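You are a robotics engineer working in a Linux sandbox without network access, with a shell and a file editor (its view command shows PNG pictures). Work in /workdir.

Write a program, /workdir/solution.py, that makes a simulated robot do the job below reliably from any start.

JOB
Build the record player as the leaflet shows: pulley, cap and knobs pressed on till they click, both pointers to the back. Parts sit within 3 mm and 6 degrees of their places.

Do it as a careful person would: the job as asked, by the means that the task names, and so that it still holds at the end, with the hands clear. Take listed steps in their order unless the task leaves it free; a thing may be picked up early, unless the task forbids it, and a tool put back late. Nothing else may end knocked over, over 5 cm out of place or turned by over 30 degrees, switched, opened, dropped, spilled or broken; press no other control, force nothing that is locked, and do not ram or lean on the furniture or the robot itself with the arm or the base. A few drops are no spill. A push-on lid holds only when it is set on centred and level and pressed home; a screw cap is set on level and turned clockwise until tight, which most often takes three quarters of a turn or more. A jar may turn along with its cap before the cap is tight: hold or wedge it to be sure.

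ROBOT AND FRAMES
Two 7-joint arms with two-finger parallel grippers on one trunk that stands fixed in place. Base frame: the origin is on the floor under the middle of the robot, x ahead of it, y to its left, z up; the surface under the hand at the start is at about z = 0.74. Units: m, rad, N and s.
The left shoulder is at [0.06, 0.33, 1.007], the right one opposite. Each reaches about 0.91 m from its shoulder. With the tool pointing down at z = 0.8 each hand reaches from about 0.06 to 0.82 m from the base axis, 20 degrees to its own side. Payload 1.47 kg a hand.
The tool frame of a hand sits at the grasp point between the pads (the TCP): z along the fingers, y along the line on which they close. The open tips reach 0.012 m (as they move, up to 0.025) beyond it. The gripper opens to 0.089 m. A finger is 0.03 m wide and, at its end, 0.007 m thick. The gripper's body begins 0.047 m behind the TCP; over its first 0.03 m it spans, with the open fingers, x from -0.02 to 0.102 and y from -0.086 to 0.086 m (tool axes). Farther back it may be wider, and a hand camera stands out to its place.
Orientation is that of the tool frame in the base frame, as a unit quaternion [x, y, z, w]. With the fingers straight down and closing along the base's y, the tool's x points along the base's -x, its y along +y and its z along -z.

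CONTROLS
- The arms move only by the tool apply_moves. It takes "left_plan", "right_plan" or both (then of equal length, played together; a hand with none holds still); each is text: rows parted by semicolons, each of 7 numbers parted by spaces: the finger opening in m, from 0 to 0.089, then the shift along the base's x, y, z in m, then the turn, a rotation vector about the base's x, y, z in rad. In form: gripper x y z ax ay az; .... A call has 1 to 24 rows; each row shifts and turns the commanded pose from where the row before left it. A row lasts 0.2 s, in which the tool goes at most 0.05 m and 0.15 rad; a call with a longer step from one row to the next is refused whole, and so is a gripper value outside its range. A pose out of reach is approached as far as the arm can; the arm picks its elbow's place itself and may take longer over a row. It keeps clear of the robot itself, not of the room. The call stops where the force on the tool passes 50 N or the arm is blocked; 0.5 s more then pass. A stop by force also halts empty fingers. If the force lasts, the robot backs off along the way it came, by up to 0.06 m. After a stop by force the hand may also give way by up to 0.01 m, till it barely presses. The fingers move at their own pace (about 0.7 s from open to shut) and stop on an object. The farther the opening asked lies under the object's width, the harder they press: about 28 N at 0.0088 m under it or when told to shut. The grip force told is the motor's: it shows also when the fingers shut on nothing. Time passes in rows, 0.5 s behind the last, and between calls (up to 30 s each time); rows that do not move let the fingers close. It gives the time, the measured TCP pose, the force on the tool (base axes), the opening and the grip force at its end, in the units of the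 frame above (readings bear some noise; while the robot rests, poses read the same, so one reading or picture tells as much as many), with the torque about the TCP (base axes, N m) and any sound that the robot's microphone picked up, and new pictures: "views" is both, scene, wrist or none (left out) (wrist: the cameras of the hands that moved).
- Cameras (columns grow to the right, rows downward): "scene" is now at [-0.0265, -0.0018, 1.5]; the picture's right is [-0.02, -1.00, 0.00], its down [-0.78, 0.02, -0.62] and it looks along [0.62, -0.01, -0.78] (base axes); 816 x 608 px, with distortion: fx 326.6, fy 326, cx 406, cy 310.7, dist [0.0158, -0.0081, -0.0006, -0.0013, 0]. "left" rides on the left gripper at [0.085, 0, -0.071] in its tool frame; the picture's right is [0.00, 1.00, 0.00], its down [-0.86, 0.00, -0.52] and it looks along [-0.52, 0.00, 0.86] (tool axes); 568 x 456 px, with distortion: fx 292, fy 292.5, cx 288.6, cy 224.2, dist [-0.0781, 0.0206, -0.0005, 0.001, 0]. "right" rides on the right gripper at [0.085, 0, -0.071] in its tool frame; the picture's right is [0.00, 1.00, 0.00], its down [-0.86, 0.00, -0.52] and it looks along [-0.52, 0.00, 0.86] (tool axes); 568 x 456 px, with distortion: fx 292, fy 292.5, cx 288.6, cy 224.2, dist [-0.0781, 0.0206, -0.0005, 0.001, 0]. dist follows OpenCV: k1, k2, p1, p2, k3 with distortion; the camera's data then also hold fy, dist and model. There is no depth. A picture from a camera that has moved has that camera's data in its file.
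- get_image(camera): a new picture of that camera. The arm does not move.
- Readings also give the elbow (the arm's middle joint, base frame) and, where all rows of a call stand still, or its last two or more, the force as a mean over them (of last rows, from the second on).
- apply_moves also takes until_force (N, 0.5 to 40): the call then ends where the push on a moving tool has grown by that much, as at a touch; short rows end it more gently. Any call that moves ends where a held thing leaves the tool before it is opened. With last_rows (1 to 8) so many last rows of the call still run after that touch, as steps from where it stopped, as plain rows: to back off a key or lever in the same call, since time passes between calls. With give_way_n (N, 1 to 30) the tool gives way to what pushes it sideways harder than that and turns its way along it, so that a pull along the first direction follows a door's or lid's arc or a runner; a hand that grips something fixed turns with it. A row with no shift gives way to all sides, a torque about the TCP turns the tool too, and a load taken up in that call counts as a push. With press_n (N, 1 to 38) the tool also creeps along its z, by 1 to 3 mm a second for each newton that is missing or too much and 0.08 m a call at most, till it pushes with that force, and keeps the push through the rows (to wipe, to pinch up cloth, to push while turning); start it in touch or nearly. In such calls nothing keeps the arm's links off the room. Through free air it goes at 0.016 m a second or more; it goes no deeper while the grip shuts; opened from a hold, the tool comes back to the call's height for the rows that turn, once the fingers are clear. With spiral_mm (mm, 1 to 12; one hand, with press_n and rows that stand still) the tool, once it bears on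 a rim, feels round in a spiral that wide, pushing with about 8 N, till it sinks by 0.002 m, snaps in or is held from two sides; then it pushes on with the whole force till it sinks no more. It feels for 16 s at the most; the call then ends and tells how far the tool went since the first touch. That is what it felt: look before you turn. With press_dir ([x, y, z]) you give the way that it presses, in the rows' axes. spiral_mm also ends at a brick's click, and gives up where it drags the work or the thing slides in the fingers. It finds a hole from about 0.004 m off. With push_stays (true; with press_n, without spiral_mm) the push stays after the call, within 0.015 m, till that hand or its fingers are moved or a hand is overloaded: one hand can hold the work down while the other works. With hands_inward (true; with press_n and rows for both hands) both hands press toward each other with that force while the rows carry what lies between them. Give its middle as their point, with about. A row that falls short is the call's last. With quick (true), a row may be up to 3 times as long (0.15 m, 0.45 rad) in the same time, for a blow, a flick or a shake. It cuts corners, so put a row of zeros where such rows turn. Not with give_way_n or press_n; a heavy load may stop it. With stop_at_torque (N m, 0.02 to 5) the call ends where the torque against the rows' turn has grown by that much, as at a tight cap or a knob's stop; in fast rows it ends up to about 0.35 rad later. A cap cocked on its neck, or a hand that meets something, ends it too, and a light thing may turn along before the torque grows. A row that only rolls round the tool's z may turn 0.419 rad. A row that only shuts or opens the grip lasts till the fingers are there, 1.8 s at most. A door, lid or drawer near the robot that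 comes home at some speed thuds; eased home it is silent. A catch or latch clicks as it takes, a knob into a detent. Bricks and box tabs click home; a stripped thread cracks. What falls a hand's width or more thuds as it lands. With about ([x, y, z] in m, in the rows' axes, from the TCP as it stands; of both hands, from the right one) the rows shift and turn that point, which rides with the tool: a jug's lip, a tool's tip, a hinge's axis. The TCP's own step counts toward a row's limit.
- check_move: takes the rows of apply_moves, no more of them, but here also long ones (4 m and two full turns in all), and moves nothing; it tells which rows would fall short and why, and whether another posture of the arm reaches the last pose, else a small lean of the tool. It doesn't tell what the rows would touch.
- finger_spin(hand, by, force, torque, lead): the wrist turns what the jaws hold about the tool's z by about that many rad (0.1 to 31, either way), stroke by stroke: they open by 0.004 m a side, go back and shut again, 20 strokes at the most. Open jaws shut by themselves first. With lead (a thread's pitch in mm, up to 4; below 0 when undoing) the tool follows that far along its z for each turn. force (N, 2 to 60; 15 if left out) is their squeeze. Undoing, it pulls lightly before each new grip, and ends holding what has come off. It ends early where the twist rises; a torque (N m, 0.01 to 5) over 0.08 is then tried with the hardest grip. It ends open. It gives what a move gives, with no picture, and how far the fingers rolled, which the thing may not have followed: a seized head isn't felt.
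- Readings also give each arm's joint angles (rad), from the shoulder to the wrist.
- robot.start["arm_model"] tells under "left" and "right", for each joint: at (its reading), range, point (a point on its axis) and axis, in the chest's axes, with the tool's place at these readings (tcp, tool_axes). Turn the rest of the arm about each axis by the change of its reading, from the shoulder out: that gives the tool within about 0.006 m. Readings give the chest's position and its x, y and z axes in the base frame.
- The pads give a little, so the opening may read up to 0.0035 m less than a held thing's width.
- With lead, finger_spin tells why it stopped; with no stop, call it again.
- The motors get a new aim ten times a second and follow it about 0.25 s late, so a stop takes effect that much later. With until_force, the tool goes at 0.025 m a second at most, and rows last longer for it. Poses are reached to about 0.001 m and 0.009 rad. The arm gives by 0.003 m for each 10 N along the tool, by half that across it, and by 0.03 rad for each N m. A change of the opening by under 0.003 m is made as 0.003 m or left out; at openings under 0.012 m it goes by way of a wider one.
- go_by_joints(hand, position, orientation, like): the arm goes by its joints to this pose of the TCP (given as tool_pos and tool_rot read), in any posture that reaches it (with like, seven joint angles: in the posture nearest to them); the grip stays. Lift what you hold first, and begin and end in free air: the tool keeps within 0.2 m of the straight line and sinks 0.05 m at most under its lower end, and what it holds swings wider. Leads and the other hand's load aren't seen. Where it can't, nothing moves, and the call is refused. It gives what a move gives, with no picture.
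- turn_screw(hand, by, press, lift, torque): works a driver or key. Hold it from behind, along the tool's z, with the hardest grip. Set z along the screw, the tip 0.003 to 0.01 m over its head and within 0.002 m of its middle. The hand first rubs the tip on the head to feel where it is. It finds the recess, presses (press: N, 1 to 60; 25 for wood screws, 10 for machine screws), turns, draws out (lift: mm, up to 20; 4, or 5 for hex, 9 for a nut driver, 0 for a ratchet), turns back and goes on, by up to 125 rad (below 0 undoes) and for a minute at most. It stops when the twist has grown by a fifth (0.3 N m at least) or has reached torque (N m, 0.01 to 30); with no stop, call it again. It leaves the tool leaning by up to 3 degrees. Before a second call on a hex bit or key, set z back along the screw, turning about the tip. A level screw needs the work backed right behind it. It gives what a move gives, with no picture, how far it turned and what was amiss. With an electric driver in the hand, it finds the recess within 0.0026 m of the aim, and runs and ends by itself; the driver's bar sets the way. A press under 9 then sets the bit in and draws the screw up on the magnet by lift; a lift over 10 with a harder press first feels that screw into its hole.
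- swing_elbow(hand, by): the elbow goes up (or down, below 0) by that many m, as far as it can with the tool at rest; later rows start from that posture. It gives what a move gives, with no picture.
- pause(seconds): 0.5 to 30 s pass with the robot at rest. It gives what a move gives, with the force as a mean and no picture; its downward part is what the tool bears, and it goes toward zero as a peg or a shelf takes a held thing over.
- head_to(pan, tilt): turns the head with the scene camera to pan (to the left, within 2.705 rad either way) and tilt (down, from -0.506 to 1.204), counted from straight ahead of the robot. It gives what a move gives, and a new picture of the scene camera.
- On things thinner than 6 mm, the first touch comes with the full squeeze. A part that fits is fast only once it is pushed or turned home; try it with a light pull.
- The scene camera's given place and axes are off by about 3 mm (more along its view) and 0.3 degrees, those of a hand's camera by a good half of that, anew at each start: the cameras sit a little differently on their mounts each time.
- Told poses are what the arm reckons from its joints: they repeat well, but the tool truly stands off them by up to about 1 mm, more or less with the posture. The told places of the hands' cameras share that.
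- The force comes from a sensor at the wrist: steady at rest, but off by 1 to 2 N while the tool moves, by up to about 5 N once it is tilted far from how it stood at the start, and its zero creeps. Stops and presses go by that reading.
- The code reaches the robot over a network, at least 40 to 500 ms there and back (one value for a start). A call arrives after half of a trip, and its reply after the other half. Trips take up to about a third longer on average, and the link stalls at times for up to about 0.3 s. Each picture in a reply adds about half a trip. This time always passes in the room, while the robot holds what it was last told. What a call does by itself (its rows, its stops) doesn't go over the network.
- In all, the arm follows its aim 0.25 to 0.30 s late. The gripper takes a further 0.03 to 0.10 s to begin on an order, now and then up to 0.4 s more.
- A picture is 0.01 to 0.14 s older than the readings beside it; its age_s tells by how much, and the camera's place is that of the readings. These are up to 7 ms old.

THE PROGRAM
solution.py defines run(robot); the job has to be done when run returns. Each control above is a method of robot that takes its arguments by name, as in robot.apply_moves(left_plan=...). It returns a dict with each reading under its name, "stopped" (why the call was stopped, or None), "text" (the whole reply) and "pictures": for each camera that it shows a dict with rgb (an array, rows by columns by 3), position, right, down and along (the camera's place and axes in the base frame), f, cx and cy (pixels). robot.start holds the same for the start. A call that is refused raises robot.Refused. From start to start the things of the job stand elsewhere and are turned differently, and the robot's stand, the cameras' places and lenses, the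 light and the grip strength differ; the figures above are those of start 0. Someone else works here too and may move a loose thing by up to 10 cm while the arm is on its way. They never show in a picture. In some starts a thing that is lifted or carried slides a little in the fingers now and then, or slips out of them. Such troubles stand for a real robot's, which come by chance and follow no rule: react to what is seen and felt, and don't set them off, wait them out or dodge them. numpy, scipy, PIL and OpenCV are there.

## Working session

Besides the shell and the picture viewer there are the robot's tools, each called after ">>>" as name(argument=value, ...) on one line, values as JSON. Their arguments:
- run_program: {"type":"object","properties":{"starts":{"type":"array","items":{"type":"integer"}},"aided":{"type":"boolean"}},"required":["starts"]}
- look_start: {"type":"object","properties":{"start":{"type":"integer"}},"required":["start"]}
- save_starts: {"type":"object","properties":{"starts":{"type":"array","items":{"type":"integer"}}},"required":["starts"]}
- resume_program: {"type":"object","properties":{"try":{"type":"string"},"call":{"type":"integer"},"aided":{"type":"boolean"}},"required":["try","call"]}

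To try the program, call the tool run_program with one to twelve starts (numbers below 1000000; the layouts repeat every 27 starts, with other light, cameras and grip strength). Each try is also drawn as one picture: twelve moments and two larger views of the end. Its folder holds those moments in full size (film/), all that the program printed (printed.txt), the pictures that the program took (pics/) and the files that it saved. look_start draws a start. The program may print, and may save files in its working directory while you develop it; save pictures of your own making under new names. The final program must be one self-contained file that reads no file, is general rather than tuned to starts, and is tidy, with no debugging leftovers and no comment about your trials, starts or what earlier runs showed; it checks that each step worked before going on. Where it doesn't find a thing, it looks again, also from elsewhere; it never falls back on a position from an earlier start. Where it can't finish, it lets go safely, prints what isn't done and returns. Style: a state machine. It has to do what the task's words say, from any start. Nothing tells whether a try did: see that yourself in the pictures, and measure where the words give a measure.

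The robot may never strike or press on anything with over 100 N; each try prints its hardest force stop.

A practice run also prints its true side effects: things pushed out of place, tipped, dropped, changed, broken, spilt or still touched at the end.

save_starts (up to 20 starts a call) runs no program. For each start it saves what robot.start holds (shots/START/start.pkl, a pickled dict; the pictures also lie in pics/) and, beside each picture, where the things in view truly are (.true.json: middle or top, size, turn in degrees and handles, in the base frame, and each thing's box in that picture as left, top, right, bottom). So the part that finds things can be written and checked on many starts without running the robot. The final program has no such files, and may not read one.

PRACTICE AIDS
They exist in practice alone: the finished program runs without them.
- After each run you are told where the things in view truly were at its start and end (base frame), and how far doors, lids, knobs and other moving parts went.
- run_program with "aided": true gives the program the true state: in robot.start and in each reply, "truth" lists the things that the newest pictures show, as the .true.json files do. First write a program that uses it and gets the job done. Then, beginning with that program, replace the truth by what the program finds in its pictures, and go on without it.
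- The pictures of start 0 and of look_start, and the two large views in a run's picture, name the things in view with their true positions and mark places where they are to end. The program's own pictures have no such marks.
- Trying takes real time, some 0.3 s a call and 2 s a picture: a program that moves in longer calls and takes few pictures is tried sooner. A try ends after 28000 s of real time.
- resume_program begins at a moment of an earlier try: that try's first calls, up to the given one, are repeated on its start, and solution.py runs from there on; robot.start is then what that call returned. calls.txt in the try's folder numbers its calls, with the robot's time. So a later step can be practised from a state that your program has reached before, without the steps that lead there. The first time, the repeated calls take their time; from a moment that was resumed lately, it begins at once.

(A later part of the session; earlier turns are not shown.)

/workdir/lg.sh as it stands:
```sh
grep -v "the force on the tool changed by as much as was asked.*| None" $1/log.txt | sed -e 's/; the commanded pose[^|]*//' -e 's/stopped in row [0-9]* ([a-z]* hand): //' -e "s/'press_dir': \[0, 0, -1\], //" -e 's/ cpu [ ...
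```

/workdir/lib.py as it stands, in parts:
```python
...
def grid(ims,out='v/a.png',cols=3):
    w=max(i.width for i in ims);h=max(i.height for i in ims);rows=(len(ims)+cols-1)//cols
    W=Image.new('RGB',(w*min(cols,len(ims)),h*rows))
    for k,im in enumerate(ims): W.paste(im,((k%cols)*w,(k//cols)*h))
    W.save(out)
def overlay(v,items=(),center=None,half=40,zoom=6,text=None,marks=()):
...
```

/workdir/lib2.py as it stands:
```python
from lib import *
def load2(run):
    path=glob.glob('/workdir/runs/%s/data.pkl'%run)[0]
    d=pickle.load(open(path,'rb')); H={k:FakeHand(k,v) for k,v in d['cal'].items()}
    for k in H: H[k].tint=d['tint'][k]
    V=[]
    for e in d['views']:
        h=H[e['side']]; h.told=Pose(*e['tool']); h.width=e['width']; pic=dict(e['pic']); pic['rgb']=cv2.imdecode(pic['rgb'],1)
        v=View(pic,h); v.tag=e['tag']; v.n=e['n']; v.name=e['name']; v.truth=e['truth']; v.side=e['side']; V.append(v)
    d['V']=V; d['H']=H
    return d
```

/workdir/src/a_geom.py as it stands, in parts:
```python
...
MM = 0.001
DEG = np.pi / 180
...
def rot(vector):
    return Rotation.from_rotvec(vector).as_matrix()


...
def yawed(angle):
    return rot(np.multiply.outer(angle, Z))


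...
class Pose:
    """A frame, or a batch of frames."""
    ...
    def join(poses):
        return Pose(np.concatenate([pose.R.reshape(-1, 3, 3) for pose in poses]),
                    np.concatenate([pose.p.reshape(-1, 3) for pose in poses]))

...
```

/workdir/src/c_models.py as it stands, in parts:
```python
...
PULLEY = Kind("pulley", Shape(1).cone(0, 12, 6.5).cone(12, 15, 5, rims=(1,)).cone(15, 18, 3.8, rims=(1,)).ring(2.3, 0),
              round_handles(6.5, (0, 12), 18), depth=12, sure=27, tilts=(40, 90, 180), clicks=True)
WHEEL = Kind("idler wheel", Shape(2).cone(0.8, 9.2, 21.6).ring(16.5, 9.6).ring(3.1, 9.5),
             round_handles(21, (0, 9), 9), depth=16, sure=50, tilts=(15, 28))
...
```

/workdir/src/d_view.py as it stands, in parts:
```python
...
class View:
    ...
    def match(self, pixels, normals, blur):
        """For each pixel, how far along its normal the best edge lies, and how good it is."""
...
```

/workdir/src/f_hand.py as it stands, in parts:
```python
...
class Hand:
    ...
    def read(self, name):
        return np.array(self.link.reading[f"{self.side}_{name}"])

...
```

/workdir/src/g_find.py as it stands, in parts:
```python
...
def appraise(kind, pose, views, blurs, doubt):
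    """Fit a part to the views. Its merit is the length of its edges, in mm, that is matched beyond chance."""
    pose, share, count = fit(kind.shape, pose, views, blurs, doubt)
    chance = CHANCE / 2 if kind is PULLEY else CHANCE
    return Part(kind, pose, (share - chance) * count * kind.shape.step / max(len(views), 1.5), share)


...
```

View /workdir/v/a.png

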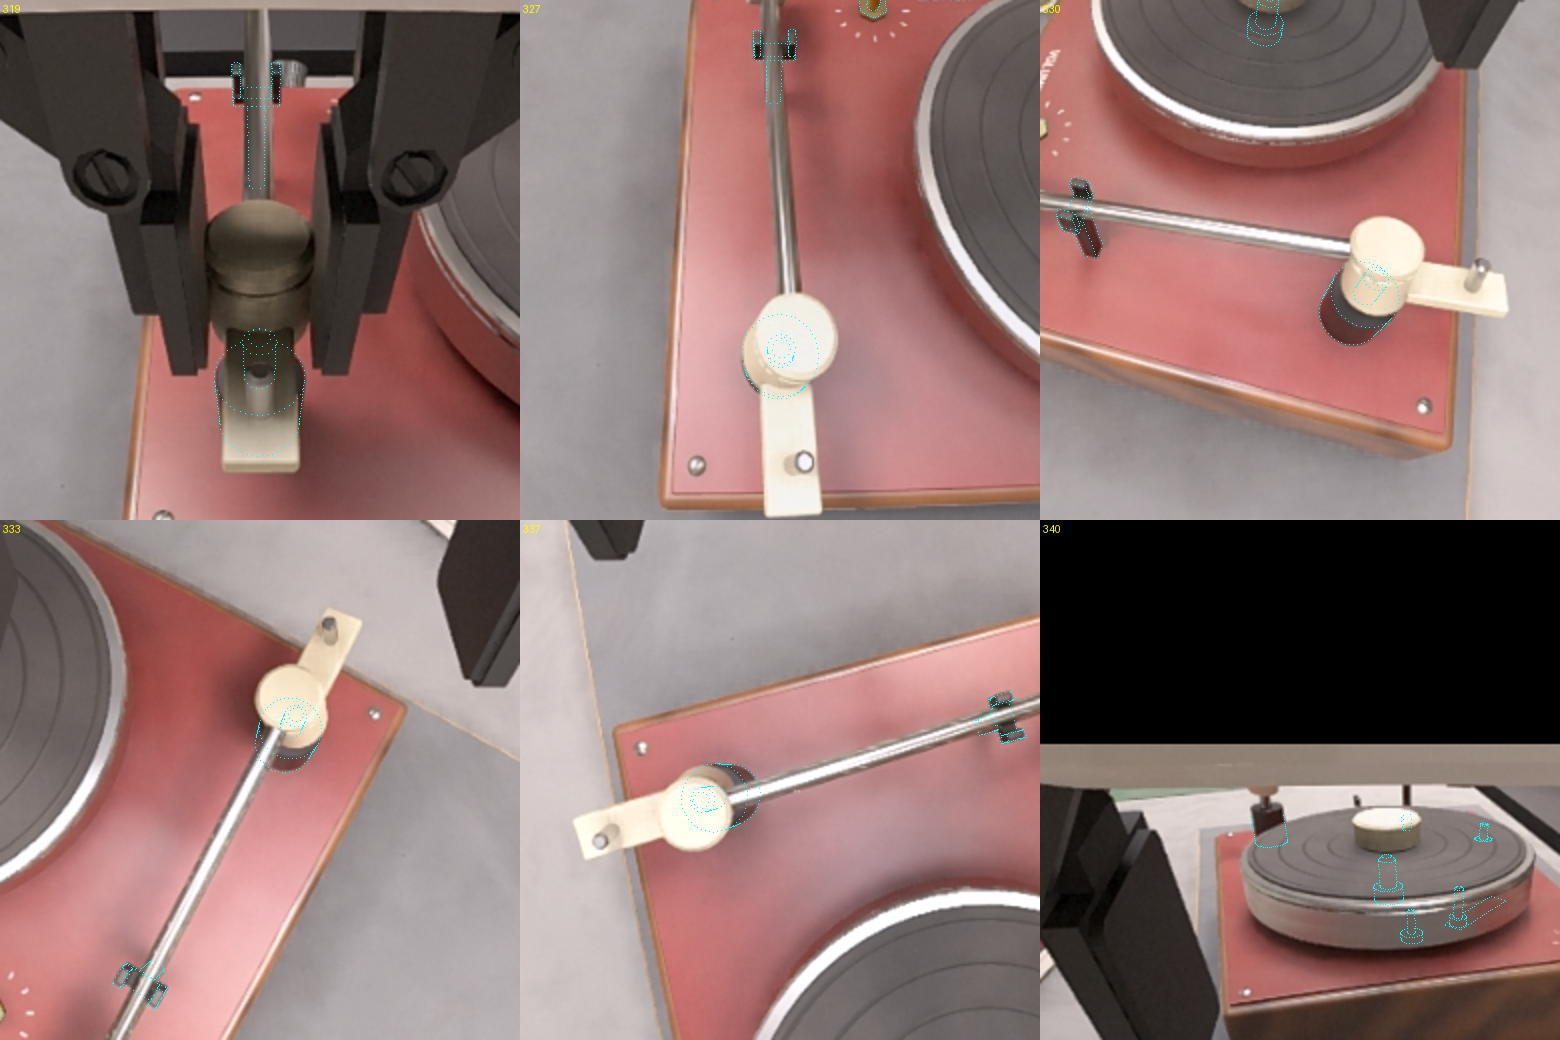

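```bash
cd /workdir; cat > t31.py <<'E'
import glob,re,sys
for run in sorted(glob.glob('runs/02[23]_start*')):
    try: L=open(run+'/log.txt').read().split('\n'); J={int(l.split()[0][1:]):l for l in open(run+'/joints.txt')}
    except Exception: continue
    T={int(l.split()[0]):float(l.split()[1]) for l in open(run+'/calls.txt') if l.split() and l.split()[0].isdigit()}
    for l in L:
        m=re.match(r'#(\d+) t\d+ SEAT (.*?) (->|TROUBLE)(.*)',l)
        if m and m.group(2) in sys.argv[1:]:
            n=int(m.group(1)); zs=[]
            k=n+1
            z0=[J[j] for j in range(n-2,n+1) if j in J][-1]
            f=lambda s: float(re.findall(r'\(([^)]*)\)',s)[0].split(',')[2])
            while k in J and ' seat ' in J[k]: zs.append('%.1f/%.0fs'%(f(J[k])-f(z0),T[k]-T[k-1])); k+=1
            print(run[5:],m.group(2),' '.join(zs[:-2]),m.group(4)[:40])
E
python3 t31.py "pickup arm"; python3 t31.py platter counterweight "idler wheel" | awk '{ if ($0 ~ /s .*s .*s /) print }'
```

```text
022_start135 pickup arm -24.4/2s  CHECK end (0.3,0.1,0.3) cpu 0
022_start137 pickup arm -9.0/2s -23.3/3s -21.7/1s  CHECK end (-0.2,0.0,2.3) cpu 0
022_start138 pickup arm -23.6/2s  CHECK end (-0.5,0.5,1.0) cpu 0
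022_start139 pickup arm -24.8/3s  CHECK end (-0.2,-0.3,0.2) cpu 0
022_start141 pickup arm -24.7/3s  CHECK end (0.5,0.2,0.1) cpu 0
022_start142 pickup arm -24.3/3s  CHECK end (0.1,0.0,-0.0) cpu 0
022_start143 pickup arm -10.5/2s -25.3/4s -23.4/1s  CHECK end (0.6,0.2,1.1) cpu 0
022_start144 pickup arm -10.2/2s -25.2/3s -23.8/1s  CHECK end (-0.6,-0.1,0.8) cpu 0
022_start145 pickup arm -24.4/2s  CHECK end (-0.5,-0.1,0.3) cpu 0
022_start146 pickup arm -25.0/3s  CHECK end (0.1,0.7,-0.2) cpu 0
023_start140 pickup arm -23.1/2s  CHECK end (-0.2,0.1,1.4) cpu 0
023_start147 pickup arm -24.6/2s  CHECK end (0.0,-0.3,-0.5) cpu 0
023_start148 pickup arm -10.2/2s -25.2/6s -23.6/1s  CHECK end (1.2,0.6,1.1) cpu 0
023_start149 pickup arm -11.1/2s -25.6/18s -25.5/1s  CHECK end (-1.2,1.0,-1.1) cpu 0
023_start150 pickup arm -24.7/3s  CHECK end (0.3,0.5,-0.3) cpu 0
023_start151 pickup arm -11.4/2s -25.1/8s -23.6/1s  CHECK end (-1.0,-0.5,1.0) cpu 0
023_start152 pickup arm -11.1/2s -24.7/10s -22.7/1s  CHECK end (-0.1,0.2,1.6) cpu 0
023_start153 pickup arm -24.9/3s  CHECK end (0.1,0.2,-0.3) cpu 0
023_start154 pickup arm -24.1/3s  CHECK end (0.6,0.3,0.6) cpu 0
023_start155 pickup arm -24.4/3s  CHECK end (0.4,0.3,0.4) cpu 0
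023_start156 pickup arm -23.2/3s  CHECK end (0.1,0.5,0.6) cpu 0
023_start157 pickup arm -23.9/3s  CHECK end (0.4,0.2,0.6) cpu 0
022_start137 idler wheel -12.7/2s -23.5/8s -21.6/1s  CHECK end (-1.2,-0.7,2.6) cpu 0
022_start137 platter -12.9/2s -26.3/19s -26.3/1s  CHECK end (-2.0,1.2,-1.1) cpu 0
022_start138 idler wheel -8.1/2s -24.3/5s -22.9/1s  CHECK end (2.0,-1.5,1.0) cpu 0
022_start138 platter -9.1/2s -23.7/3s -22.0/1s  CHECK end (0.2,-1.4,2.8) cpu 0
022_start139 idler wheel -13.7/2s -24.1/8s -22.5/1s  CHECK end (-0.2,-0.6,1.6) cpu 0
022_start139 platter -12.1/2s -25.1/10s -23.4/1s  CHECK end (-1.4,-0.6,1.4) cpu 0
022_start140 platter -11.8/2s -25.0/6s -23.5/1s  CHECK end (-1.5,0.5,1.8) cpu 0
022_start142 idler wheel -9.9/2s -24.0/9s -22.0/1s  CHECK end (-0.5,0.0,2.4) cpu 0
022_start144 idler wheel -11.8/2s -24.0/18s -24.0/1s  CHECK end (1.8,1.2,0.2) cpu 0
022_start144 platter -21.0/2s -21.3/17s -21.3/1s  CHECK end (-0.2,1.2,3.6) cpu 0
022_start145 idler wheel -21.3/2s -24.7/18s -24.7/1s  CHECK end (1.9,0.2,-0.2) cpu 0
022_start146 counterweight -9.0/2s -22.3/19s -22.2/1s  CHECK end (-1.0,-0.6,-1.6) cpu 0
023_start140 idler wheel -8.9/2s -23.5/8s -21.9/1s  CHECK end (-0.3,-0.4,2.0) cpu 0
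023_start148 idler wheel -8.2/2s -22.9/3s -21.1/1s  CHECK end (-1.1,-0.1,3.0) cpu 0
023_start148 platter -12.5/2s -24.7/9s -23.2/1s  CHECK end (-1.9,-0.5,1.8) cpu 0
023_start149 platter -12.3/2s -25.3/8s -23.5/1s  CHECK end (-0.9,-0.2,1.7) cpu 0
023_start151 platter -12.7/2s -25.3/8s -23.7/1s  CHECK end (-1.2,0.0,1.6) cpu 0
023_start152 platter -13.0/2s -25.6/9s -23.8/1s  CHECK end (-1.4,-0.4,1.2) cpu 0
023_start153 idler wheel -10.1/2s -24.1/9s -22.1/1s  CHECK end (-0.5,-1.0,2.0) cpu 0
023_start154 idler wheel -8.9/2s -23.6/9s -22.9/1s  CHECK end (1.6,0.9,1.1) cpu 0
023_start154 platter -20.9/2s -20.8/7s -19.5/1s  CHECK end (-1.5,0.5,5.5) cpu 0
023_start155 idler wheel -10.2/2s -24.3/9s -22.6/1s  CHECK end (-0.6,0.1,1.5) cpu 0
023_start156 platter -12.1/2s -23.4/6s -21.8/1s  CHECK end (-1.4,0.7,3.1) cpu 0
023_start157 idler wheel -15.4/2s -23.0/9s -21.5/1s  CHECK end (0.2,0.4,2.6) cpu 0
```

```bash
cd /workdir; cat > solution.py <<'E'
import numpy as np
def run(robot):
    def show(tag,r):
        t=r.get('truth') or []; t=t['things'] if isinstance(t,dict) else t
        print(tag,r['time_s'],r['left_tool_pos'],r['left_tool_rot'],r['left_contact_force'],r['left_torque'],r['left_width'],r.get('stopped'),[(x['centre'],x['tilt']) for x in t if x['name']=='pickup arm'])
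    show('start',robot.start)
    row='0.013 0 0 0 0 0 0'
    r=robot.pause(seconds=0.5); show('pause',r)
    for k in range(4):
        r=robot.apply_moves(left_plan=';'.join([row]*5),press_n=6,press_dir=[0,0,-1],give_way_n=1,views='wrist'); show('press',r)
    print(r['text'][:900])
E
```

```text
(no output)
```

>>> resume_program(try="023_start149", call=320, aided=true)

```text
start 149: the program ran to its end; ended at 539 s after 5 calls; force stops 0; side effects: player is still touched; player arm is still touched; picture: runs/024_start149/film.png
truly, at the start (base frame, m): idler wheel middle [0.427, 0.004, 0.755], turned -167.0 degrees; platter middle [0.478, 0.52, 0.77], turned 51.0 degrees; pickup arm middle [0.468, -0.166, 0.757], turned -70.0 degrees; counterweight middle [0.216, 0.146, 0.753], turned -36.0 degrees; motor pulley middle [0.488, 0.057, 0.757], turned 70.0 degrees; idler cap middle [0.231, 0.256, 0.756], turned -47.0 degrees; pointer knob middle [0.267, 0.207, 0.76], turned -19.0 degrees; pointer knob middle [0.269, 0.31, 0.76], turned -161.0 degrees; record player plinth middle [0.427, 0.225, 0.804], turned -90.0 degrees; grey job board middle [0.397, 0.225, 0.759], turned -90.0 degrees; record player leaflet middle [0.795, 0.19, 0.873], turned -106.0 degrees
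truly, at the end (base frame, m): idler wheel middle [0.403, 0.31, 0.821], turned -125.0 degrees; platter middle [0.409, 0.513, 0.77], turned 51.0 degrees; pickup arm middle [0.433, 0.121, 0.849], turned -91.0 degrees; counterweight middle [0.216, 0.146, 0.753], turned -35.0 degrees; motor pulley middle [0.432, 0.318, 0.825], turned 91.0 degrees; idler cap middle [0.403, 0.31, 0.831], turned -4.0 degrees; pointer knob middle [0.267, 0.207, 0.76], turned -19.0 degrees; pointer knob middle [0.269, 0.31, 0.76], turned -161.0 degrees; record player plinth middle [0.427, 0.225, 0.804], turned -90.0 degrees; grey job board middle [0.397, 0.225, 0.759], turned -90.0 degrees; record player leaflet middle [0.795, 0.19, 0.873], turned -106.0 degrees; valve carton middle [0.462, -0.708, 0.752], turned -10.0 degrees; brown mailer left inner wall middle [0.347, -0.807, 0.741], turned to -0.0 degrees (shut 90.0, open 0.0); brown mailer left wall top middle [0.347, -0.838, 0.741], turned to -0.0 degrees (shut 90.0, open 0.0); brown mailer left back ear middle [0.426, -0.88, 0.741], turned to 0.0 degrees (shut 90.0, open 0.0); brown mailer left outer wall middle [0.347, -0.87, 0.741], turned to -0.0 degrees (shut 90.0, open 0.0)
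truly, parts that move: brown mailer left inner wall turns from 90 (shut) to 0 (open) degrees: -0 at the start, -0 to -0 on the way, -0 at the end; brown mailer left wall top turns from 90 (shut) to 0 (open) degrees: -0 at the start, -0 to -0 on the way, -0 at the end; brown mailer left back ear turns from 90 (shut) to 0 (open) degrees: 0 at the start, 0 to 0 on the way, 0 at the end; brown mailer left outer wall turns from 90 (shut) to 0 (open) degrees: -0 at the start, -0 to -0 on the way, -0 at the end
start 530.2 [0.5026, 0.1239, 0.8755] [1.0, 0.001, 0.017, 0.008] [-0.3, 0.2, 0.4] [0.05, -0.05, 0.0] 0.0219 stopped in row 5 (left hand): the force on the tool changed by as much as was asked; the commanded pose now lies on the row's line, as far along as the tool got [([0.434, 0.121, 0.863], 1)]
pause 531.5 [0.5026, 0.1239, 0.8755] [1.0, 0.001, 0.017, 0.008] [-0.4, 0.1, 0.4] [0.05, -0.05, 0.0] 0.0219 None [([0.434, 0.121, 0.863], 1)]
press 533.3 [0.5013, 0.125, 0.8724] [1.0, 0.001, 0.017, 0.008] [0.5, 1.0, 0.3] [0.07, -0.07, -0.01] 0.0219 None [([0.433, 0.122, 0.86], 1)]
press 535.2 [0.5018, 0.1249, 0.8652] [1.0, 0.003, 0.016, 0.008] [0.4, 0.0, 1.7] [0.08, 0.13, 0.11] 0.0219 None [([0.433, 0.122, 0.853], 1)]
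press 537.0 [0.5019, 0.125, 0.8606] [1.0, 0.003, 0.017, 0.008] [-1.4, 0.2, 4.4] [0.13, 0.01, 0.16] 0.0219 None [([0.433, 0.121, 0.849], 1)]
press 538.9 [0.5018, 0.125, 0.8606] [1.0, 0.003, 0.019, 0.008] [0.4, 0.1, 4.1] [0.12, -0.02, 0.14] 0.0219 None [([0.433, 0.121, 0.849], 1)]
time_s: 538.9
left_tool_pos: [0.5018, 0.125, 0.8606]
left_tool_rot: [1.0, 0.003, 0.019, 0.008]
left_contact_force: [0.4, 0.1, 4.1]
left_mean force: [-0.75, 0.26, 4.79]
left_torque: [0.12, -0.02, 0.14]
left_width: 0.0219
left_finger_force: 22.8
left_joint angles: [0.949, 0.197, -0.527, 2.168, 0.14, 0.768, 0.34]
left_elbow: [0.1411, 0.263, 1.2851]
right_tool_pos: [0.4201, -0.6598, 1.0995]
right_tool_rot: [1.0, -0.003, -0.001, -0.001]
right_contact_force: [-0.2, -0.3, 0.4]
right_mean force: [-0.13, -0.26, 0.43]
right_torque: [0.04, -0.03, 0.01]
right_width: 0.0888
right_finger_force: 0.0
right_joint angles: [1.094, -0.431, -1.517, 1.59, -0.429, 1.578, -0.414]
right_elbow: [0.0522, -0.4611, 1.2739]
left joints allow a turn about the tool's z of: [3.491, -3.316]
chest position: [-0.0001, 0.0001, 1.0071]
chest axes: [[1.0, 0.0, 0.0], [0.0, 1.0, 0.0], [0.0, 0.0, 1.0]]
head pan, tilt: [0.0, 0.90
```

```bash
cd /workdir; bash lg.sh runs/023_start140 210 | grep -v "check:" | awk '/LOCATE cap/{f=1} /LOCATE platter/{f=0} f'; python3 t31.py pulley cap "speed knob" | awk '{ if ($0 ~ /s .*s .*s /) print }' | cut -c1-90
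```

```text
#182 t289 LOCATE cap -> PLAN at (-177.0,-221.8,-60.0) tilt 0.0 yaw -61.6 merit 46 share 0.66 true-off (-0.4,-1.1,-1.3) tilt 0 yaw -66.0
#188 t295 PLAN cap -> PICK left SEAT w14 take (-49.4,15.0,0.0) put (-29.4,15.0,0.0) at (-24.0,84.7,15.2) lean 0 cost 10.4 grasp (-11.8,0.0,-2.2)
#192 t301 PICK cap -> CARRY width 14.1 hover share 0.64 shift (-0.7,0.3,0.0)
      #203 {} | the held thing left the tool| None
#201 t315 CARRY cap TROUBLE carrying failed: the held thing left the tool
#203 t320 RECOVER cap -> LOCATE 
#206 t323 LOCATE cap -> PLAN at (-52.9,13.3,-0.0) tilt 0.0 yaw -49.7 merit 48 share 0.69 true-off (-0.7,-0.7,0.5) tilt 0 yaw -44.0 cpu 5
#212 t328 PLAN cap -> PICK left SEAT w14 take (-29.9,0.0,0.0) put (-19.9,-0.0,0.0) at (-24.0,84.7,15.2) lean 0 cost 5.8 grasp (0.0,0.0,-2.9)
#214 t328 PICK cap -> CARRY width 14.1 hover share 0.77 shift (-0.1,-0.2,0.0)
#222 t343 CARRY cap -> SEAT width 14.1 true-off (0.3,-0.5,0.9) tilt 1 yaw -34.0
      #227 {} | None | snap
#225 t346 SEAT cap -> CHECK end (0.3,0.2,1.4)
#228 t350 CHECK cap -> PRESS at (-23.7,84.8,17.1) tilt 1.5 yaw -0.0 merit 54 share 0.73 true-off (0.2,-0.2,-0.6) tilt 0 yaw -34.0
#234 t355 PRESS cap -> CHECK 
#240 t364 CHECK cap -> PRESS at (-23.9,85.1,15.9) tilt 2.9 yaw 0.0 merit 51 share 0.70 true-off (0.3,-0.3,0.6) tilt 0 yaw -34.0
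#246 t369 PRESS cap -> CHECK 
#252 t379 CHECK cap -> PRESS at (-23.8,85.0,16.1) tilt 3.7 yaw -0.0 merit 53 share 0.72 true-off (0.3,-0.2,0.4) tilt 0 yaw -34.0
#258 t384 PRESS cap -> CHECK 
#264 t394 CHECK cap -> PRESS at (-23.5,84.6,17.2) tilt 1.4 yaw -0.0 merit 53 share 0.72 true-off (0.0,-0.0,-0.7) tilt 0 yaw -34.0
#270 t399 PRESS cap -> CHECK 
#276 t409 CHECK cap -> LOCATE at (-24.0,84.7,15.2) tilt 0.0 yaw 0.0 merit 22 share 0.00 true-off (0.4,-0.2,1.3) tilt 0 yaw -34.0
022_start135 speed knob -10.4/2s -17.9/7s -16.4/1s  CHECK end (-0.5,-0.5,2.0) cpu 0
022_start137 pulley -8.6/2s -19.5/18s -19.5/1s  CHECK end (-1.9,1.3,0.4) cpu 0
022_start138 pulley -9.2/2s -19.0/4s -18.7/1s  CHECK end (-0.0,-1.2,1.8) cpu 0
022_start138 cap -7.3/2s -13.6/2s -13.5/1s  CHECK end (1.8,-1.8,1.0) cpu 0
022_start138 speed knob -8.0/2s -17.2/6s -16.8/1s  CHECK end (-0.3,-2.9,1.4) cpu 0
022_start140 cap -10.2/2s -17.0/5s -15.4/1s  CHECK end (-0.6,0.0,-0.7) cpu 0
022_start141 speed knob -10.0/2s -17.6/3s -15.7/1s  CHECK end (0.1,0.6,2.7) cpu 0
022_start142 pulley -9.6/2s -20.3/3s -19.1/1s  CHECK end (0.7,0.2,1.5) cpu 0
022_start142 cap -10.4/2s -15.4/2s -15.4/1s  CHECK end (-0.4,-0.0,-0.5) cpu 0
022_start142 speed knob -8.7/2s -14.6/9s -14.5/1s  CHECK end (-1.7,0.6,3.9) cpu 0
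022_start144 pulley -9.2/2s -20.0/3s -19.5/1s  CHECK end (-1.3,1.8,1.0) cpu 0
022_start144 cap -9.1/2s -14.6/2s -14.6/1s  CHECK end (-0.2,-0.0,-0.2) cpu 0
022_start145 pulley -8.6/2s -19.5/4s -18.7/1s  CHECK end (0.0,0.0,1.3) cpu 0
023_start140 pulley -10.7/2s -22.8/18s -22.7/1s  CHECK end (2.5,-0.5,-2.6) cpu 0
023_start147 pulley -10.8/2s -20.6/3s -19.8/1s  CHECK end (0.1,-0.4,0.7) cpu 0
023_start147 speed knob -10.8/2s -19.9/7s -19.9/1s  CHECK end (-0.3,-0.6,-1.5) cpu 0
023_start148 pulley -8.5/2s -20.6/18s -20.6/1s  CHECK end (1.1,-0.6,-1.6) cpu 0
023_start149 pulley -9.3/2s  it does not go onto its pin
023_start149 pulley -9.2/2s -21.4/3s -21.4/1s  CHECK end (-0.0,0.1,-1.0) cpu 0
023_start150 pulley -9.5/2s -18.9/3s -18.0/1s  CHECK end (0.2,0.4,1.6) cpu 0
023_start150 cap -10.4/2s -16.6/4s -16.6/1s  CHECK end (-1.1,-0.4,-1.6) cpu 0
023_start151 pulley -9.8/2s -20.0/9s -18.2/1s  CHECK end (1.0,-0.3,1.8) cpu 0
023_start152 pulley -8.7/2s -18.3/2s -16.2/1s  CHECK end (-0.5,0.2,3.8) cpu 0
023_start152 cap -10.2/2s -15.5/2s -15.4/1s  CHECK end (0.9,0.1,-0.2) cpu 0
023_start152 speed knob -8.7/2s -16.2/3s -14.6/1s  CHECK end (-0.5,-0.5,3.4) cpu 0
023_start153 speed knob -10.2/2s -19.0/9s -19.0/1s  CHECK end (-0.6,-0.1,-0.6) cpu 0
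023_start154 speed knob -9.8/2s -17.7/3s -16.9/1s  CHECK end (-0.4,0.0,1.4) cpu 0
023_start155 cap -11.0/2s -15.3/5s -15.3/1s  CHECK end (0.2,0.3,-0.9) cpu 0
023_start156 speed knob -9.1/2s -17.4/3s -16.8/1s  CHECK end (-1.7,-0.2,1.5) cpu 0
023_start157 speed knob -10.5/2s -18.0/3s -17.6/1s  CHECK end (0.2,0.2,1.2) cpu 0
```

```bash
cd /workdir; bash lg.sh runs/023_start150 210 | grep -v "check:" | awk '/LOCATE idler/{f=1} /LOCATE cap/{f=0} f' | awk 'NR<=14 || NR>88'; echo; bash lg.sh runs/023_start147 210 | grep -v "check:" | awk '/LOCATE pulley/{f=1} /LOCATE idler/{f=0} f' | awk 'NR<=18 || NR>34'; bash lg.sh runs/023_start152 210 | grep -B3 -A3 "no longer"
```

```text
#103 t180 LOCATE idler wheel -> PLAN at (-75.6,-430.0,-71.0) tilt 0.0 yaw 147.1 merit 210 share 0.92 true-off (-0.2,-0.6,-0.9) tilt 0 yaw 150.0
#113 t195 PLAN idler wheel -> PICK left SEAT w42 take (-57.0,30.0,-0.0) put (33.0,30.0,-0.0) at (-24.0,84.7,6.0) lean 0 cost 13.5 grasp (-13.0,0.0,-1.4)
#137 t207 PICK idler wheel TROUBLE the idler wheel is no longer where it was
#141 t218 RECOVER idler wheel -> LOCATE 
#142 t219 LOCATE idler wheel -> PLAN at (-75.4,-430.5,-71.0) tilt 0.0 yaw 68.4 merit 205 share 0.90 true-off (-0.4,-0.1,-0.9) tilt 0 yaw 150.0
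#153 t237 PLAN idler wheel -> PICK left SEAT w42 take (-54.6,30.0,-0.0) put (35.4,30.0,-0.0) at (-24.0,84.7,6.0) lean 0 cost 13.6 grasp (-13.0,0.0,-1.4)
#157 t244 PICK idler wheel TROUBLE the idler wheel is no longer where it was
#161 t254 RECOVER idler wheel -> LOCATE 
#162 t256 LOCATE idler wheel -> PLAN at (-75.5,-430.3,-71.0) tilt 0.0 yaw 132.1 merit 212 share 0.92 true-off (-0.3,-0.3,-0.9) tilt 0 yaw 150.0
#173 t274 PLAN idler wheel -> PICK left SEAT w42 take (-58.4,30.0,-0.0) put (31.6,30.0,-0.0) at (-24.0,84.7,6.0) lean 0 cost 13.6 grasp (-13.0,0.0,-1.4)
#177 t280 PICK idler wheel TROUBLE the idler wheel is no longer where it was
#181 t290 RECOVER idler wheel -> LOCATE 
#182 t291 LOCATE idler wheel -> PLAN at (-75.5,-429.8,-71.0) tilt 0.0 yaw -157.2 merit 213 share 0.93 true-off (-0.3,-0.8,-0.9) tilt 0 yaw 150.0
#193 t309 PLAN idler wheel -> PICK left SEAT w42 take (-60.4,30.0,-0.0) put (39.6,30.0,-0.0) at (-24.0,84.7,6.0) lean 0 cost 13.6 grasp (-13.0,-0.0,-1.4)
#562 t971 LOCATE idler wheel -> PLAN at (-75.5,-430.3,-71.0) tilt 0.0 yaw -140.7 merit 211 share 0.92 true-off (-0.4,-0.4,-0.9) tilt 0 yaw 150.0
#571 t986 PLAN idler wheel -> PICK left SEAT w42 take (-52.3,30.0,0.0) put (37.7,30.0,0.0) at (-24.0,84.7,6.0) lean 0 cost 13.6 grasp (-13.0,-0.0,-1.4)
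#575 t992 PICK idler wheel TROUBLE the idler wheel is no longer where it was
#579 t1001 RECOVER idler wheel -> LOCATE 
#580 t1002 LOCATE idler wheel -> PLAN at (-75.6,-430.3,-71.0) tilt 0.0 yaw -143.4 merit 210 share 0.92 true-off (-0.2,-0.4,-0.9) tilt 0 yaw 150.0
#589 t1018 PLAN idler wheel -> PICK left SEAT w42 take (-60.6,30.0,0.0) put (39.4,30.0,0.0) at (-24.0,84.7,6.0) lean 0 cost 13.6 grasp (-13.0,-0.0,-1.4)
#593 t1024 PICK idler wheel -> CARRY width 42.8 hover share 0.61 shift (-2.0,0.4,0.2)
#602 t1039 CARRY idler wheel -> SEAT width 42.8 true-off (-0.1,-0.8,-0.3) tilt 1 yaw -109.0
#605 t1046 SEAT idler wheel -> CHECK end (0.4,0.4,0.4)
#608 t1051 CHECK idler wheel -> LOCATE at (-23.4,84.7,6.8) tilt 0.6 yaw -0.0 merit 192 share 0.88 true-off (-0.5,-0.1,-2.0) tilt 0 yaw -109.0

#66 t90 LOCATE pulley -> PLAN at (-130.3,-131.1,-53.5) tilt 90.0 yaw 60.5 merit 34 share 0.39 true-off (0.1,0.5,-0.4) tilt 90 yaw -118.0
#72 t127 PLAN pulley -> PICK left stage w13 take (-119.1,0.0,-0.0) put (40.9,82.0,0.0) at (-88.9,59.2,0.9) lean 8 cost 19.7 grasp (-9.0,-0.0,-4.8)
#74 t127 PICK pulley -> CARRY width 13.3 hover share 0.54 shift (0.1,-0.1,0.0)
      #84 {} | the held thing left the tool| None
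#82 t139 CARRY pulley TROUBLE carrying failed: the held thing left the tool
#84 t141 RECOVER pulley -> LOCATE 
#87 t144 LOCATE pulley -> PLAN at (-122.9,-127.9,-53.5) tilt 90.0 yaw -97.2 merit 44 share 0.46 true-off (-0.6,0.4,-0.4) tilt 90 yaw 100.0
#94 t155 PLAN pulley -> PICK right stage w18 take (-7.2,5.0,-0.0) put (92.8,5.0,-0.0) at (-97.0,59.6,6.4) lean 90 cost 56.3 grasp (10.3,0.0,-2.6)
#98 t163 PICK pulley TROUBLE the pulley is no longer where it was
#101 t170 RECOVER pulley -> LOCATE 
#102 t171 LOCATE pulley -> PLAN at (-123.6,-126.8,-53.5) tilt 90.0 yaw 82.3 merit 35 share 0.42 true-off (-0.0,-1.1,-0.6) tilt 90 yaw 100.0
#108 t178 PLAN pulley -> PICK right stage w18 take (-7.8,5.0,0.0) put (92.2,5.0,-0.0) at (-97.0,59.7,6.4) lean 90 cost 56.3 grasp (10.3,0.0,-2.6)
#110 t178 PICK pulley TROUBLE the pulley is no longer where it was
#113 t186 RECOVER pulley -> LOCATE 
#114 t187 LOCATE pulley -> PLAN at (-123.4,-127.2,-53.5) tilt 90.0 yaw 84.0 merit 31 share 0.39 true-off (-0.3,-0.8,-0.6) tilt 90 yaw 100.0
#120 t194 PLAN pulley -> PICK right stage w18 take (-7.5,5.0,0.0) put (92.5,5.0,-0.0) at (-97.0,59.6,6.4) lean 90 cost 56.3 grasp (10.3,-0.0,-2.6)
#122 t194 PICK pulley TROUBLE the pulley is no longer where it was
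#125 t202 RECOVER pulley -> LOCATE 
#185 t297 LOCATE pulley -> PLAN at (-128.7,-125.9,-53.5) tilt 90.0 yaw -102.4 merit 26 share 0.45 true-off (-0.3,-1.1,-0.6) tilt 90 yaw -12.0
#191 t304 PLAN pulley -> PICK right stage w18 take (-12.0,5.0,-0.0) put (88.0,5.0,-0.0) at (-97.0,60.3,6.4) lean 90 cost 56.2 grasp (10.3,-0.0,-2.6)
#193 t304 PICK pulley TROUBLE the pulley is no longer where it was
#196 t309 RECOVER pulley -> LOCATE 
#197 t311 LOCATE pulley -> PLAN at (-128.8,-126.1,-53.5) tilt 90.0 yaw 78.1 merit 33 share 0.38 true-off (-0.2,-1.0,-0.6) tilt 90 yaw -12.0
#203 t319 PLAN pulley -> PICK right stage w18 take (-11.5,5.0,0.0) put (88.5,5.0,-0.0) at (-97.0,60.2,6.4) lean 90 cost 55.3 grasp (8.3,-0.0,-2.8)
#205 t319 PICK pulley -> CARRY width 18.2 hover share 0.22 shift (0.2,-0.1,-0.0)
#214 t334 CARRY pulley -> STAGE width 18.2 true-off (0.2,-0.7,0.2) tilt 93 yaw 92.0
#217 t340 STAGE pulley -> LOCATE end (0.1,1.0,-0.2)
#220 t344 LOCATE pulley -> PLAN at (-97.2,60.4,6.5) tilt 90.0 yaw 179.5 merit 47 share 0.48 true-off (0.6,-0.2,-0.6) tilt 90 yaw 89.0
#226 t349 PLAN pulley -> PICK left stage w13 take (-0.7,0.0,0.0) put (39.3,82.0,-0.0) at (-89.0,59.2,0.9) lean 8 cost 16.8 grasp (-9.0,0.0,-3.8)
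#230 t359 PICK pulley -> CARRY width 13.3 hover share 0.59 shift (0.3,-0.2,0.0)
#238 t368 CARRY pulley -> STAGE width 12.9 true-off (-0.6,0.0,-1.3) tilt 8 yaw 85.0
#241 t374 STAGE pulley -> LOCATE end (-0.6,0.3,1.1)
#244 t378 LOCATE pulley -> PLAN at (-90.0,59.3,0.0) tilt 0.0 yaw 153.1 merit 68 share 0.63 true-off (-0.3,0.5,0.2) tilt 0 yaw 85.0
#250 t385 PLAN pulley -> PICK left SEAT w13 take (-19.0,0.0,0.0) put (-9.0,0.0,0.0) at (5.0,93.0,3.8) lean 0 cost 0.6 grasp (-0.0,-0.0,-6.4)
#252 t385 PICK pulley -> CARRY width 13.7 hover share 0.57 shift (0.1,0.1,0.1)
#260 t396 CARRY pulley -> SEAT width 13.7 true-off (0.2,0.4,0.2) tilt 1 yaw 94.0
      #265 {'press_n': 10, 'spiral_mm': 4} | it sank and bears again, or is held from two sides| None
#263 t400 SEAT pulley -> CHECK end (0.1,-0.4,0.7)
#268 t408 CHECK pulley -> PRESS at (5.0,92.9,6.9) tilt 1.3 yaw -0.0 merit 74 share 0.63 true-off (-0.5,-0.1,-1.7) tilt 0 yaw 81.0
      #279 {'press_n': 26, 'press_dir': [0, 0, -1]} | None | snap
#274 t412 PRESS pulley -> CHECK 
#280 t422 CHECK pulley -> LOCATE at (5.0,93.0,3.8) tilt 0.0 yaw 0.0 merit 27 share 0.00 true-off (-0.3,0.0,1.4) tilt 0 yaw 81.0
#339 t520 CHECK pickup arm -> LOCATE at (66.2,-100.0,23.8) tilt 1.3 yaw 0.2 merit 212 share 0.60 true-off (-0.6,0.4,-0.3) tilt 0 yaw -90.0
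#345 t526 LOCATE counterweight -> PLAN at (-173.3,-243.7,-60.0) tilt 0.0 yaw -102.1 merit 50 share 0.63 true-off (-0.5,0.0,-0.9) tilt 0 yaw -171.0
#351 t533 PLAN counterweight -> PICK left SEAT w22 take (-51.2,0.0,0.0) put (-11.2,0.0,0.0) at (95.0,-100.0,33.0) lean 0 cost 1.6 grasp (-0.0,0.0,-4.2)
#355 t539 PICK counterweight TROUBLE the counterweight is no longer where it was
#358 t546 RECOVER counterweight -> LOCATE 
#359 t547 LOCATE counterweight -> LOCATE  cpu 5
#374 t562 LOCATE counterweight -> PLAN at (-77.5,-264.7,-60.0) tilt 0.0 yaw 178.4 merit 58 share 0.68 true-off (-1.0,-0.8,-0.6) tilt 0 yaw -174.0
```

```bash
cd /workdir; cat src/d_view.py | sed -n 1,200p; cat > t30.py <<'E'
from lib2 import *
ims=[]
for run,kind,pose in (('023_start150',WHEEL,Pose(p=(-0.0756,-0.430,-0.071))),('023_start147',PULLEY,Pose(yawed(82.3*DEG)@rot(90*DEG*Y),(-0.1236,-0.1268,-0.0535)))):
    d=load2(run)
    V=[v for v in d['V'] if v.tag=='pick' and v.name==kind.name]
    for v in V[1:4]:
        p=appraise(kind,pose,[v],(2,1.5,1),(0.7*MM,0.7*MM,0.2*MM,DEG,DEG,DEG))
        q=appraise(kind,pose,[v],(2,1.5,1,1),(2*MM,2*MM,0.5*MM,3*DEG,3*DEG,3*DEG))
        print(v.n,p.share,p.pose.p-pose.p,q.share,q.pose.p-pose.p)
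        ims.append(overlay(v,[(kind.shape,pose)],center=pose(kind.middle),half=80,zoom=3,text=str(v.n)))
grid(ims)
E
python3 t30.py
```

```text
# ------------------------------------------------------------------- sight

CHANCE = 0.3


def sample(image, pixels):
    """The image's values at pixels of any batch shape."""
    count = pixels.size // 2
    table = np.resize(pixels.astype(np.float32), (count // 256 + 1, 256, 2))
    values = cv2.remap(image, table, None, cv2.INTER_LINEAR, borderMode=cv2.BORDER_REPLICATE)
    return values.reshape((-1,) + image.shape[2:])[:count].reshape(pixels.shape[:-1] + image.shape[2:])


def edge_strength(contrast):
    """From 0 for no edge to 1 for a clear one."""
    return contrast ** 2 / (contrast ** 2 + 1)


class View:
    """A picture with the place of its camera."""

    def __init__(self, picture, hand=None):
        self.rgb, self.lens = picture["rgb"], np.array(picture["dist"])
        self.focal, self.centre = np.array([picture["f"], picture["fy"]]), np.array([picture["cx"], picture["cy"]])
        self.camera = Pose(np.array([picture["right"], picture["down"], picture["along"]]).T, picture["position"])
        if hand:
            self.hand, self.told, self.width = hand, hand.told, hand.width
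            self.place()

    def place(self):
        """Put tool and camera where the hand's calibration has them."""
        self.tool = self.hand.deck.inv @ self.told
        self.camera = self.tool @ CAMERA.moved(*self.hand.mount.reshape(2, 3))

    def project(self, points, camera=None):
        camera = self.camera if camera is None else camera
        local = (points - camera.p) @ camera.R
        flat = local[..., :2] / np.maximum(local[..., 2:], MM)
        x, y = flat[..., 0], flat[..., 1]
        k1, k2, p1, p2, k3 = self.lens
        r2 = np.minimum(x * x + y * y, 3)
        scale = 1 + r2 * (k1 + r2 * (k2 + r2 * k3))
        bent = np.stack([x * scale + 2 * p1 * x * y + p2 * (r2 + 2 * x * x),
                         y * scale + 2 * p2 * x * y + p1 * (r2 + 2 * y * y)], -1)
        return np.clip(bent * self.focal + self.centre, -1e4, 1e4)

    def project_edges(self, points, tangents):
        """Pixels of edge points and the edges' normals in the picture."""
        pixels = self.project(points)
        along = unit(self.project(points + 0.1 * MM * tangents) - pixels)
        return pixels, along[..., ::-1] * (1, -1)

    @cached_property
    def clear(self):
        """Where the picture is not covered by the hand itself."""
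        mask = np.ones(self.rgb.shape[:2], np.uint8)
        width = round(self.width, 3)
        pads, body = gripper(width, width)
        camera = self.tool.inv @ self.camera
        for solid in pads.skins(1.0) + body.skins(1.0)[:5]:
            cv2.fillConvexPoly(mask, cv2.convexHull(self.project(solid, camera).round().astype(np.int32)), 0)
        return cv2.erode(mask, np.ones((5, 5), np.uint8), borderValue=0)

    def shows(self, points, pixels=None):
        """Which points are in the picture and hidden by neither hand nor plinth."""
        pixels = self.project(points) if pixels is None else pixels
        shown = (sample(self.clear, pixels) > 0) & (points[:, 2] > TABLE - MM)
        if shown.any():
            shown[shown] = ~BASES.hides(points[shown] + MM * Z, self.camera.p)
        return shown

    @cached_property
    def label(self):
        """Masks of the board's label and of its border, which must not be taken for edges of a part."""
        face, border = np.zeros((2,) + self.rgb.shape[:2], np.uint8)
        pixels = self.project(LABEL.points[self.shows(LABEL.points)]).round().astype(np.int32)
        if len(pixels):
            cv2.fillConvexPoly(face, cv2.convexHull(pixels), 1)
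            cv2.polylines(border, [cv2.convexHull(pixels)], True, 1, 2)
        return face, border

    @cached_property
    def gradient(self):
        """Gradients of brightness and colour along columns and along rows; 1 is a fair edge for this camera."""
        stroke = 2 * int(1.3 * MM * self.focal[0] / length(self.camera.p - LABEL.points[0])) + 3
        unlettered = cv2.morphologyEx(self.rgb, cv2.MORPH_CLOSE, np.ones((stroke, stroke), np.uint8))
        image = np.where(self.label[0][..., None], unlettered, self.rgb).astype(np.float32)
        level = 32 * (cv2.GaussianBlur(image.mean(2), (0, 0), 2.5)[..., None] + 50)
        image = cv2.GaussianBlur(image @ np.float32([[0.58, 0.9, 1], [0.58, 0.9, -1], [0.58, -1.8, 0]]), (0, 0), 0.5)
        gx, gy = cv2.Scharr(image, -1, 1, 0) / level, cv2.Scharr(image, -1, 0, 1) / level
        fair = 0.02 + 3 * np.median(np.abs(gx[..., 0]))
        return gx / fair, gy / fair

    @cached_property
    def edge_maps(self):
        """For eight directions of the normal, how clear an edge lies at or beside each pixel, up to 255."""
        gx, gy = self.gradient
        xx, xy, yy = (gx * gx).sum(2), (gx * gy).sum(2), (gy * gy).sum(2)
        maps = []
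        for c, s in yawed(np.arange(8) * np.pi / 8)[:, :2, 0].astype(np.float32):
            across = np.abs(c * c * xx + 2 * c * s * xy + s * s * yy)
            strength = edge_strength(np.maximum(np.sqrt(across) - 1.5 * np.sqrt(np.abs(xx + yy - across)), 0))
            maps.append(cv2.blur(cv2.dilate(strength * self.clear, np.ones((2, 2))), (2, 2), anchor=(0, 0)))
        return (np.where(self.label[1], CHANCE, np.array(maps)) * 255).astype(np.uint8)

    def roundness(self, size):
        """How strongly edges of different directions gather within size of each pixel."""
        gx, gy = self.gradient
        tensor = np.dstack([(gx * gx).sum(2), (gx * gy).sum(2), (gy * gy).sum(2)])
        tensor *= (self.clear / (tensor[..., 0] + tensor[..., 2] + 2.5))[..., None]
        spread = size * self.focal[0] / max(self.camera.p[2] - BOARD, 0.1)
        xx, xy, yy = np.moveaxis(cv2.GaussianBlur(tensor, (0, 0), spread), 2, 0)
        weaker = xx + yy - np.hypot(xx - yy, 2 * xy)
        return (weaker - np.median(weaker)) * np.float32(spread)

    def colours(self, points):
        return sample(self.rgb, self.project(points[self.shows(points)])).astype(float)

    def yellowness(self, points):
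        """At those points that are in view and not too bright or dark to tell."""
        colours = self.colours(points)
        _, green, blue = colours[(colours.max(1) < 250) & (colours.max(1) > 40)].T + 5
        return np.log(green / blue)

    def vote(self, points, tangents, shifts):
        """For each set of edge points and each shift of it, the summed edges under it; and its points in view."""
        pixels, normals = self.project_edges(points, tangents)
        middle = points.reshape(-1, 3).mean(0)
        jumps = (self.project(middle + shifts) - self.project(middle)).round().astype(int)
        _, rows, columns = self.edge_maps.shape
        shown = sample(self.clear, pixels) > 0
        pixels = pixels.round().astype(np.int32)
        layers = (heading(normals) * 8 / np.pi).round().astype(np.int32) % 8
        index = (layers * rows + pixels[..., 1]) * columns + pixels[..., 0]
        jumps = jumps[:, 1] * columns + jumps[:, 0]
        votes = [self.edge_maps.take(row[mask, None] + jumps, mode="clip").sum(0, dtype=np.int32)
                 for row, mask in zip(index, shown)]
        return np.array(votes) / 255, shown.sum(-1)

    def match(self, pixels, normals, blur):
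        """For each pixel, how far along its normal the best edge lies, and how good it is."""
        steps = np.arange(-2.5 * blur - 1, 2.5 * blur + 1.01, 0.5)
        gx, gy = (sample(g, pixels[:, None] + steps[:, None] * normals[:, None]) for g in self.gradient)
        nx, ny = normals.T[:, :, None, None]
        across, along = length(gx * nx + gy * ny), length(gx * ny - gy * nx)
        peaks = (across[:, 1:-1] >= across[:, :-2]) & (across[:, 1:-1] > across[:, 2:])
        worth = peaks * (edge_strength(np.maximum(across - 1.5 * along, 0)) * np.exp(-steps ** 2 / 2 / blur ** 2))[:, 1:-1]
        rows, best = np.arange(len(pixels)), worth.argmax(1)
        before, peak, after = (across[rows, best + k] for k in range(3))
        fraction = np.clip((before - after) / (before - 2 * peak + after - 1e-9) / 2, -0.5, 0.5)
        return steps[best + 1] + fraction / 2, worth[rows, best]

    def equations(self, shape, pose, blur):
        """Normal equations for the shift and turn that bring a shape onto the picture's edges.

        The last two values are the summed worth of its matches and the number of points tried.
        The worth falls where edges of some direction are missing, as they are along a table's edge.
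        """
        points, tangents = shape.outline(pose.inv(self.camera.p))
        points = pose(points)
        pixels, normals = self.project_edges(points, tangents @ pose.R.T)
        shown = self.shows(points, pixels)
        if shown.sum() < 8:
            return np.zeros((6, 6)), np.zeros(6), 0.0, 0
        points, pixels, normals = points[shown], pixels[shown], normals[shown]
        offsets, worth = self.match(pixels, normals, blur)
        worth = np.where(sample(self.label[1], pixels + offsets[:, None] * normals), CHANCE * worth, worth)
        by_shift = ((self.project(points + 1e-6 * np.eye(3)[:, None]) - pixels) * normals).sum(2).T / 1e-6
        jacobian = np.hstack([by_shift, np.cross(points - pose.p, by_shift)])
        weighted = jacobian.T * worth
        facing = (normals @ yawed(np.arange(8) * np.pi / 8)[:, :2, 0].T) ** 4
        weakest = ((worth @ facing + worth.mean()) / (facing.sum(0) + 1)).min()
        return weighted @ jacobian, weighted @ offsets, (worth.sum() + weakest * len(points)) / 2, len(points)


def solve(terms, basis, doubt, current, slack):
    """One least-squares step for unknowns that move a shape in several views.

    terms are the views' equations, basis tells for each view what the unknowns do to the shape,
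    doubt is how far they may stray and current how far they have. Each view also has a small
    shift of its own, since the arm's readings err a little with its posture; slack is updated.
    """
    size = len(doubt)
    doubt = np.r_[doubt, np.full(slack.size, 0.3 * MM)]
    H, g = np.diag(doubt ** -2.0), -np.r_[current, slack.ravel()] * doubt ** -2.0
    for k, (term, B) in enumerate(zip(terms, basis)):
        J = np.hstack([B, np.zeros((6, slack.size))])
        J[:3, size + 3 * k:size + 3 * k + 3] = np.eye(3)
        H, g = H + J.T @ term[0] @ J, g + J.T @ term[1]
    step = np.linalg.solve(H, g)
    slack += step[size:].reshape(-1, 3)
    return step[:size]


def fit(shape, start, views, blurs=(3, 2, 1.5, 1, 1), doubt=(5 * MM, 20 * DEG), basis=np.eye(6)):
    """Move a shape from start onto the views' edges.

    Gives its pose, the share of its edges that is matched and the number of points in view.
161 0.24484618228642388 [-0.0015  0.0001  0.0001] 0.4181329840938571 [-0.0025  0.0003  0.0005]
181 0.1955356275834098 [-0.0011  0.      0.    ] 0.2714176912893677 [-0.0022  0.0003  0.0003]
201 0.1826426709896098 [-0.001   0.0003 -0.    ] 0.20493913891970755 [-0.0021  0.0006 -0.0004]
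101 0.0 [0. 0. 0.] 0.0 [0. 0. 0.]
113 0.0 [0. 0. 0.] 0.0 [0. 0. 0.]
125 0.0 [0. 0. 0.] 0.0 [0. 0. 0.]
```

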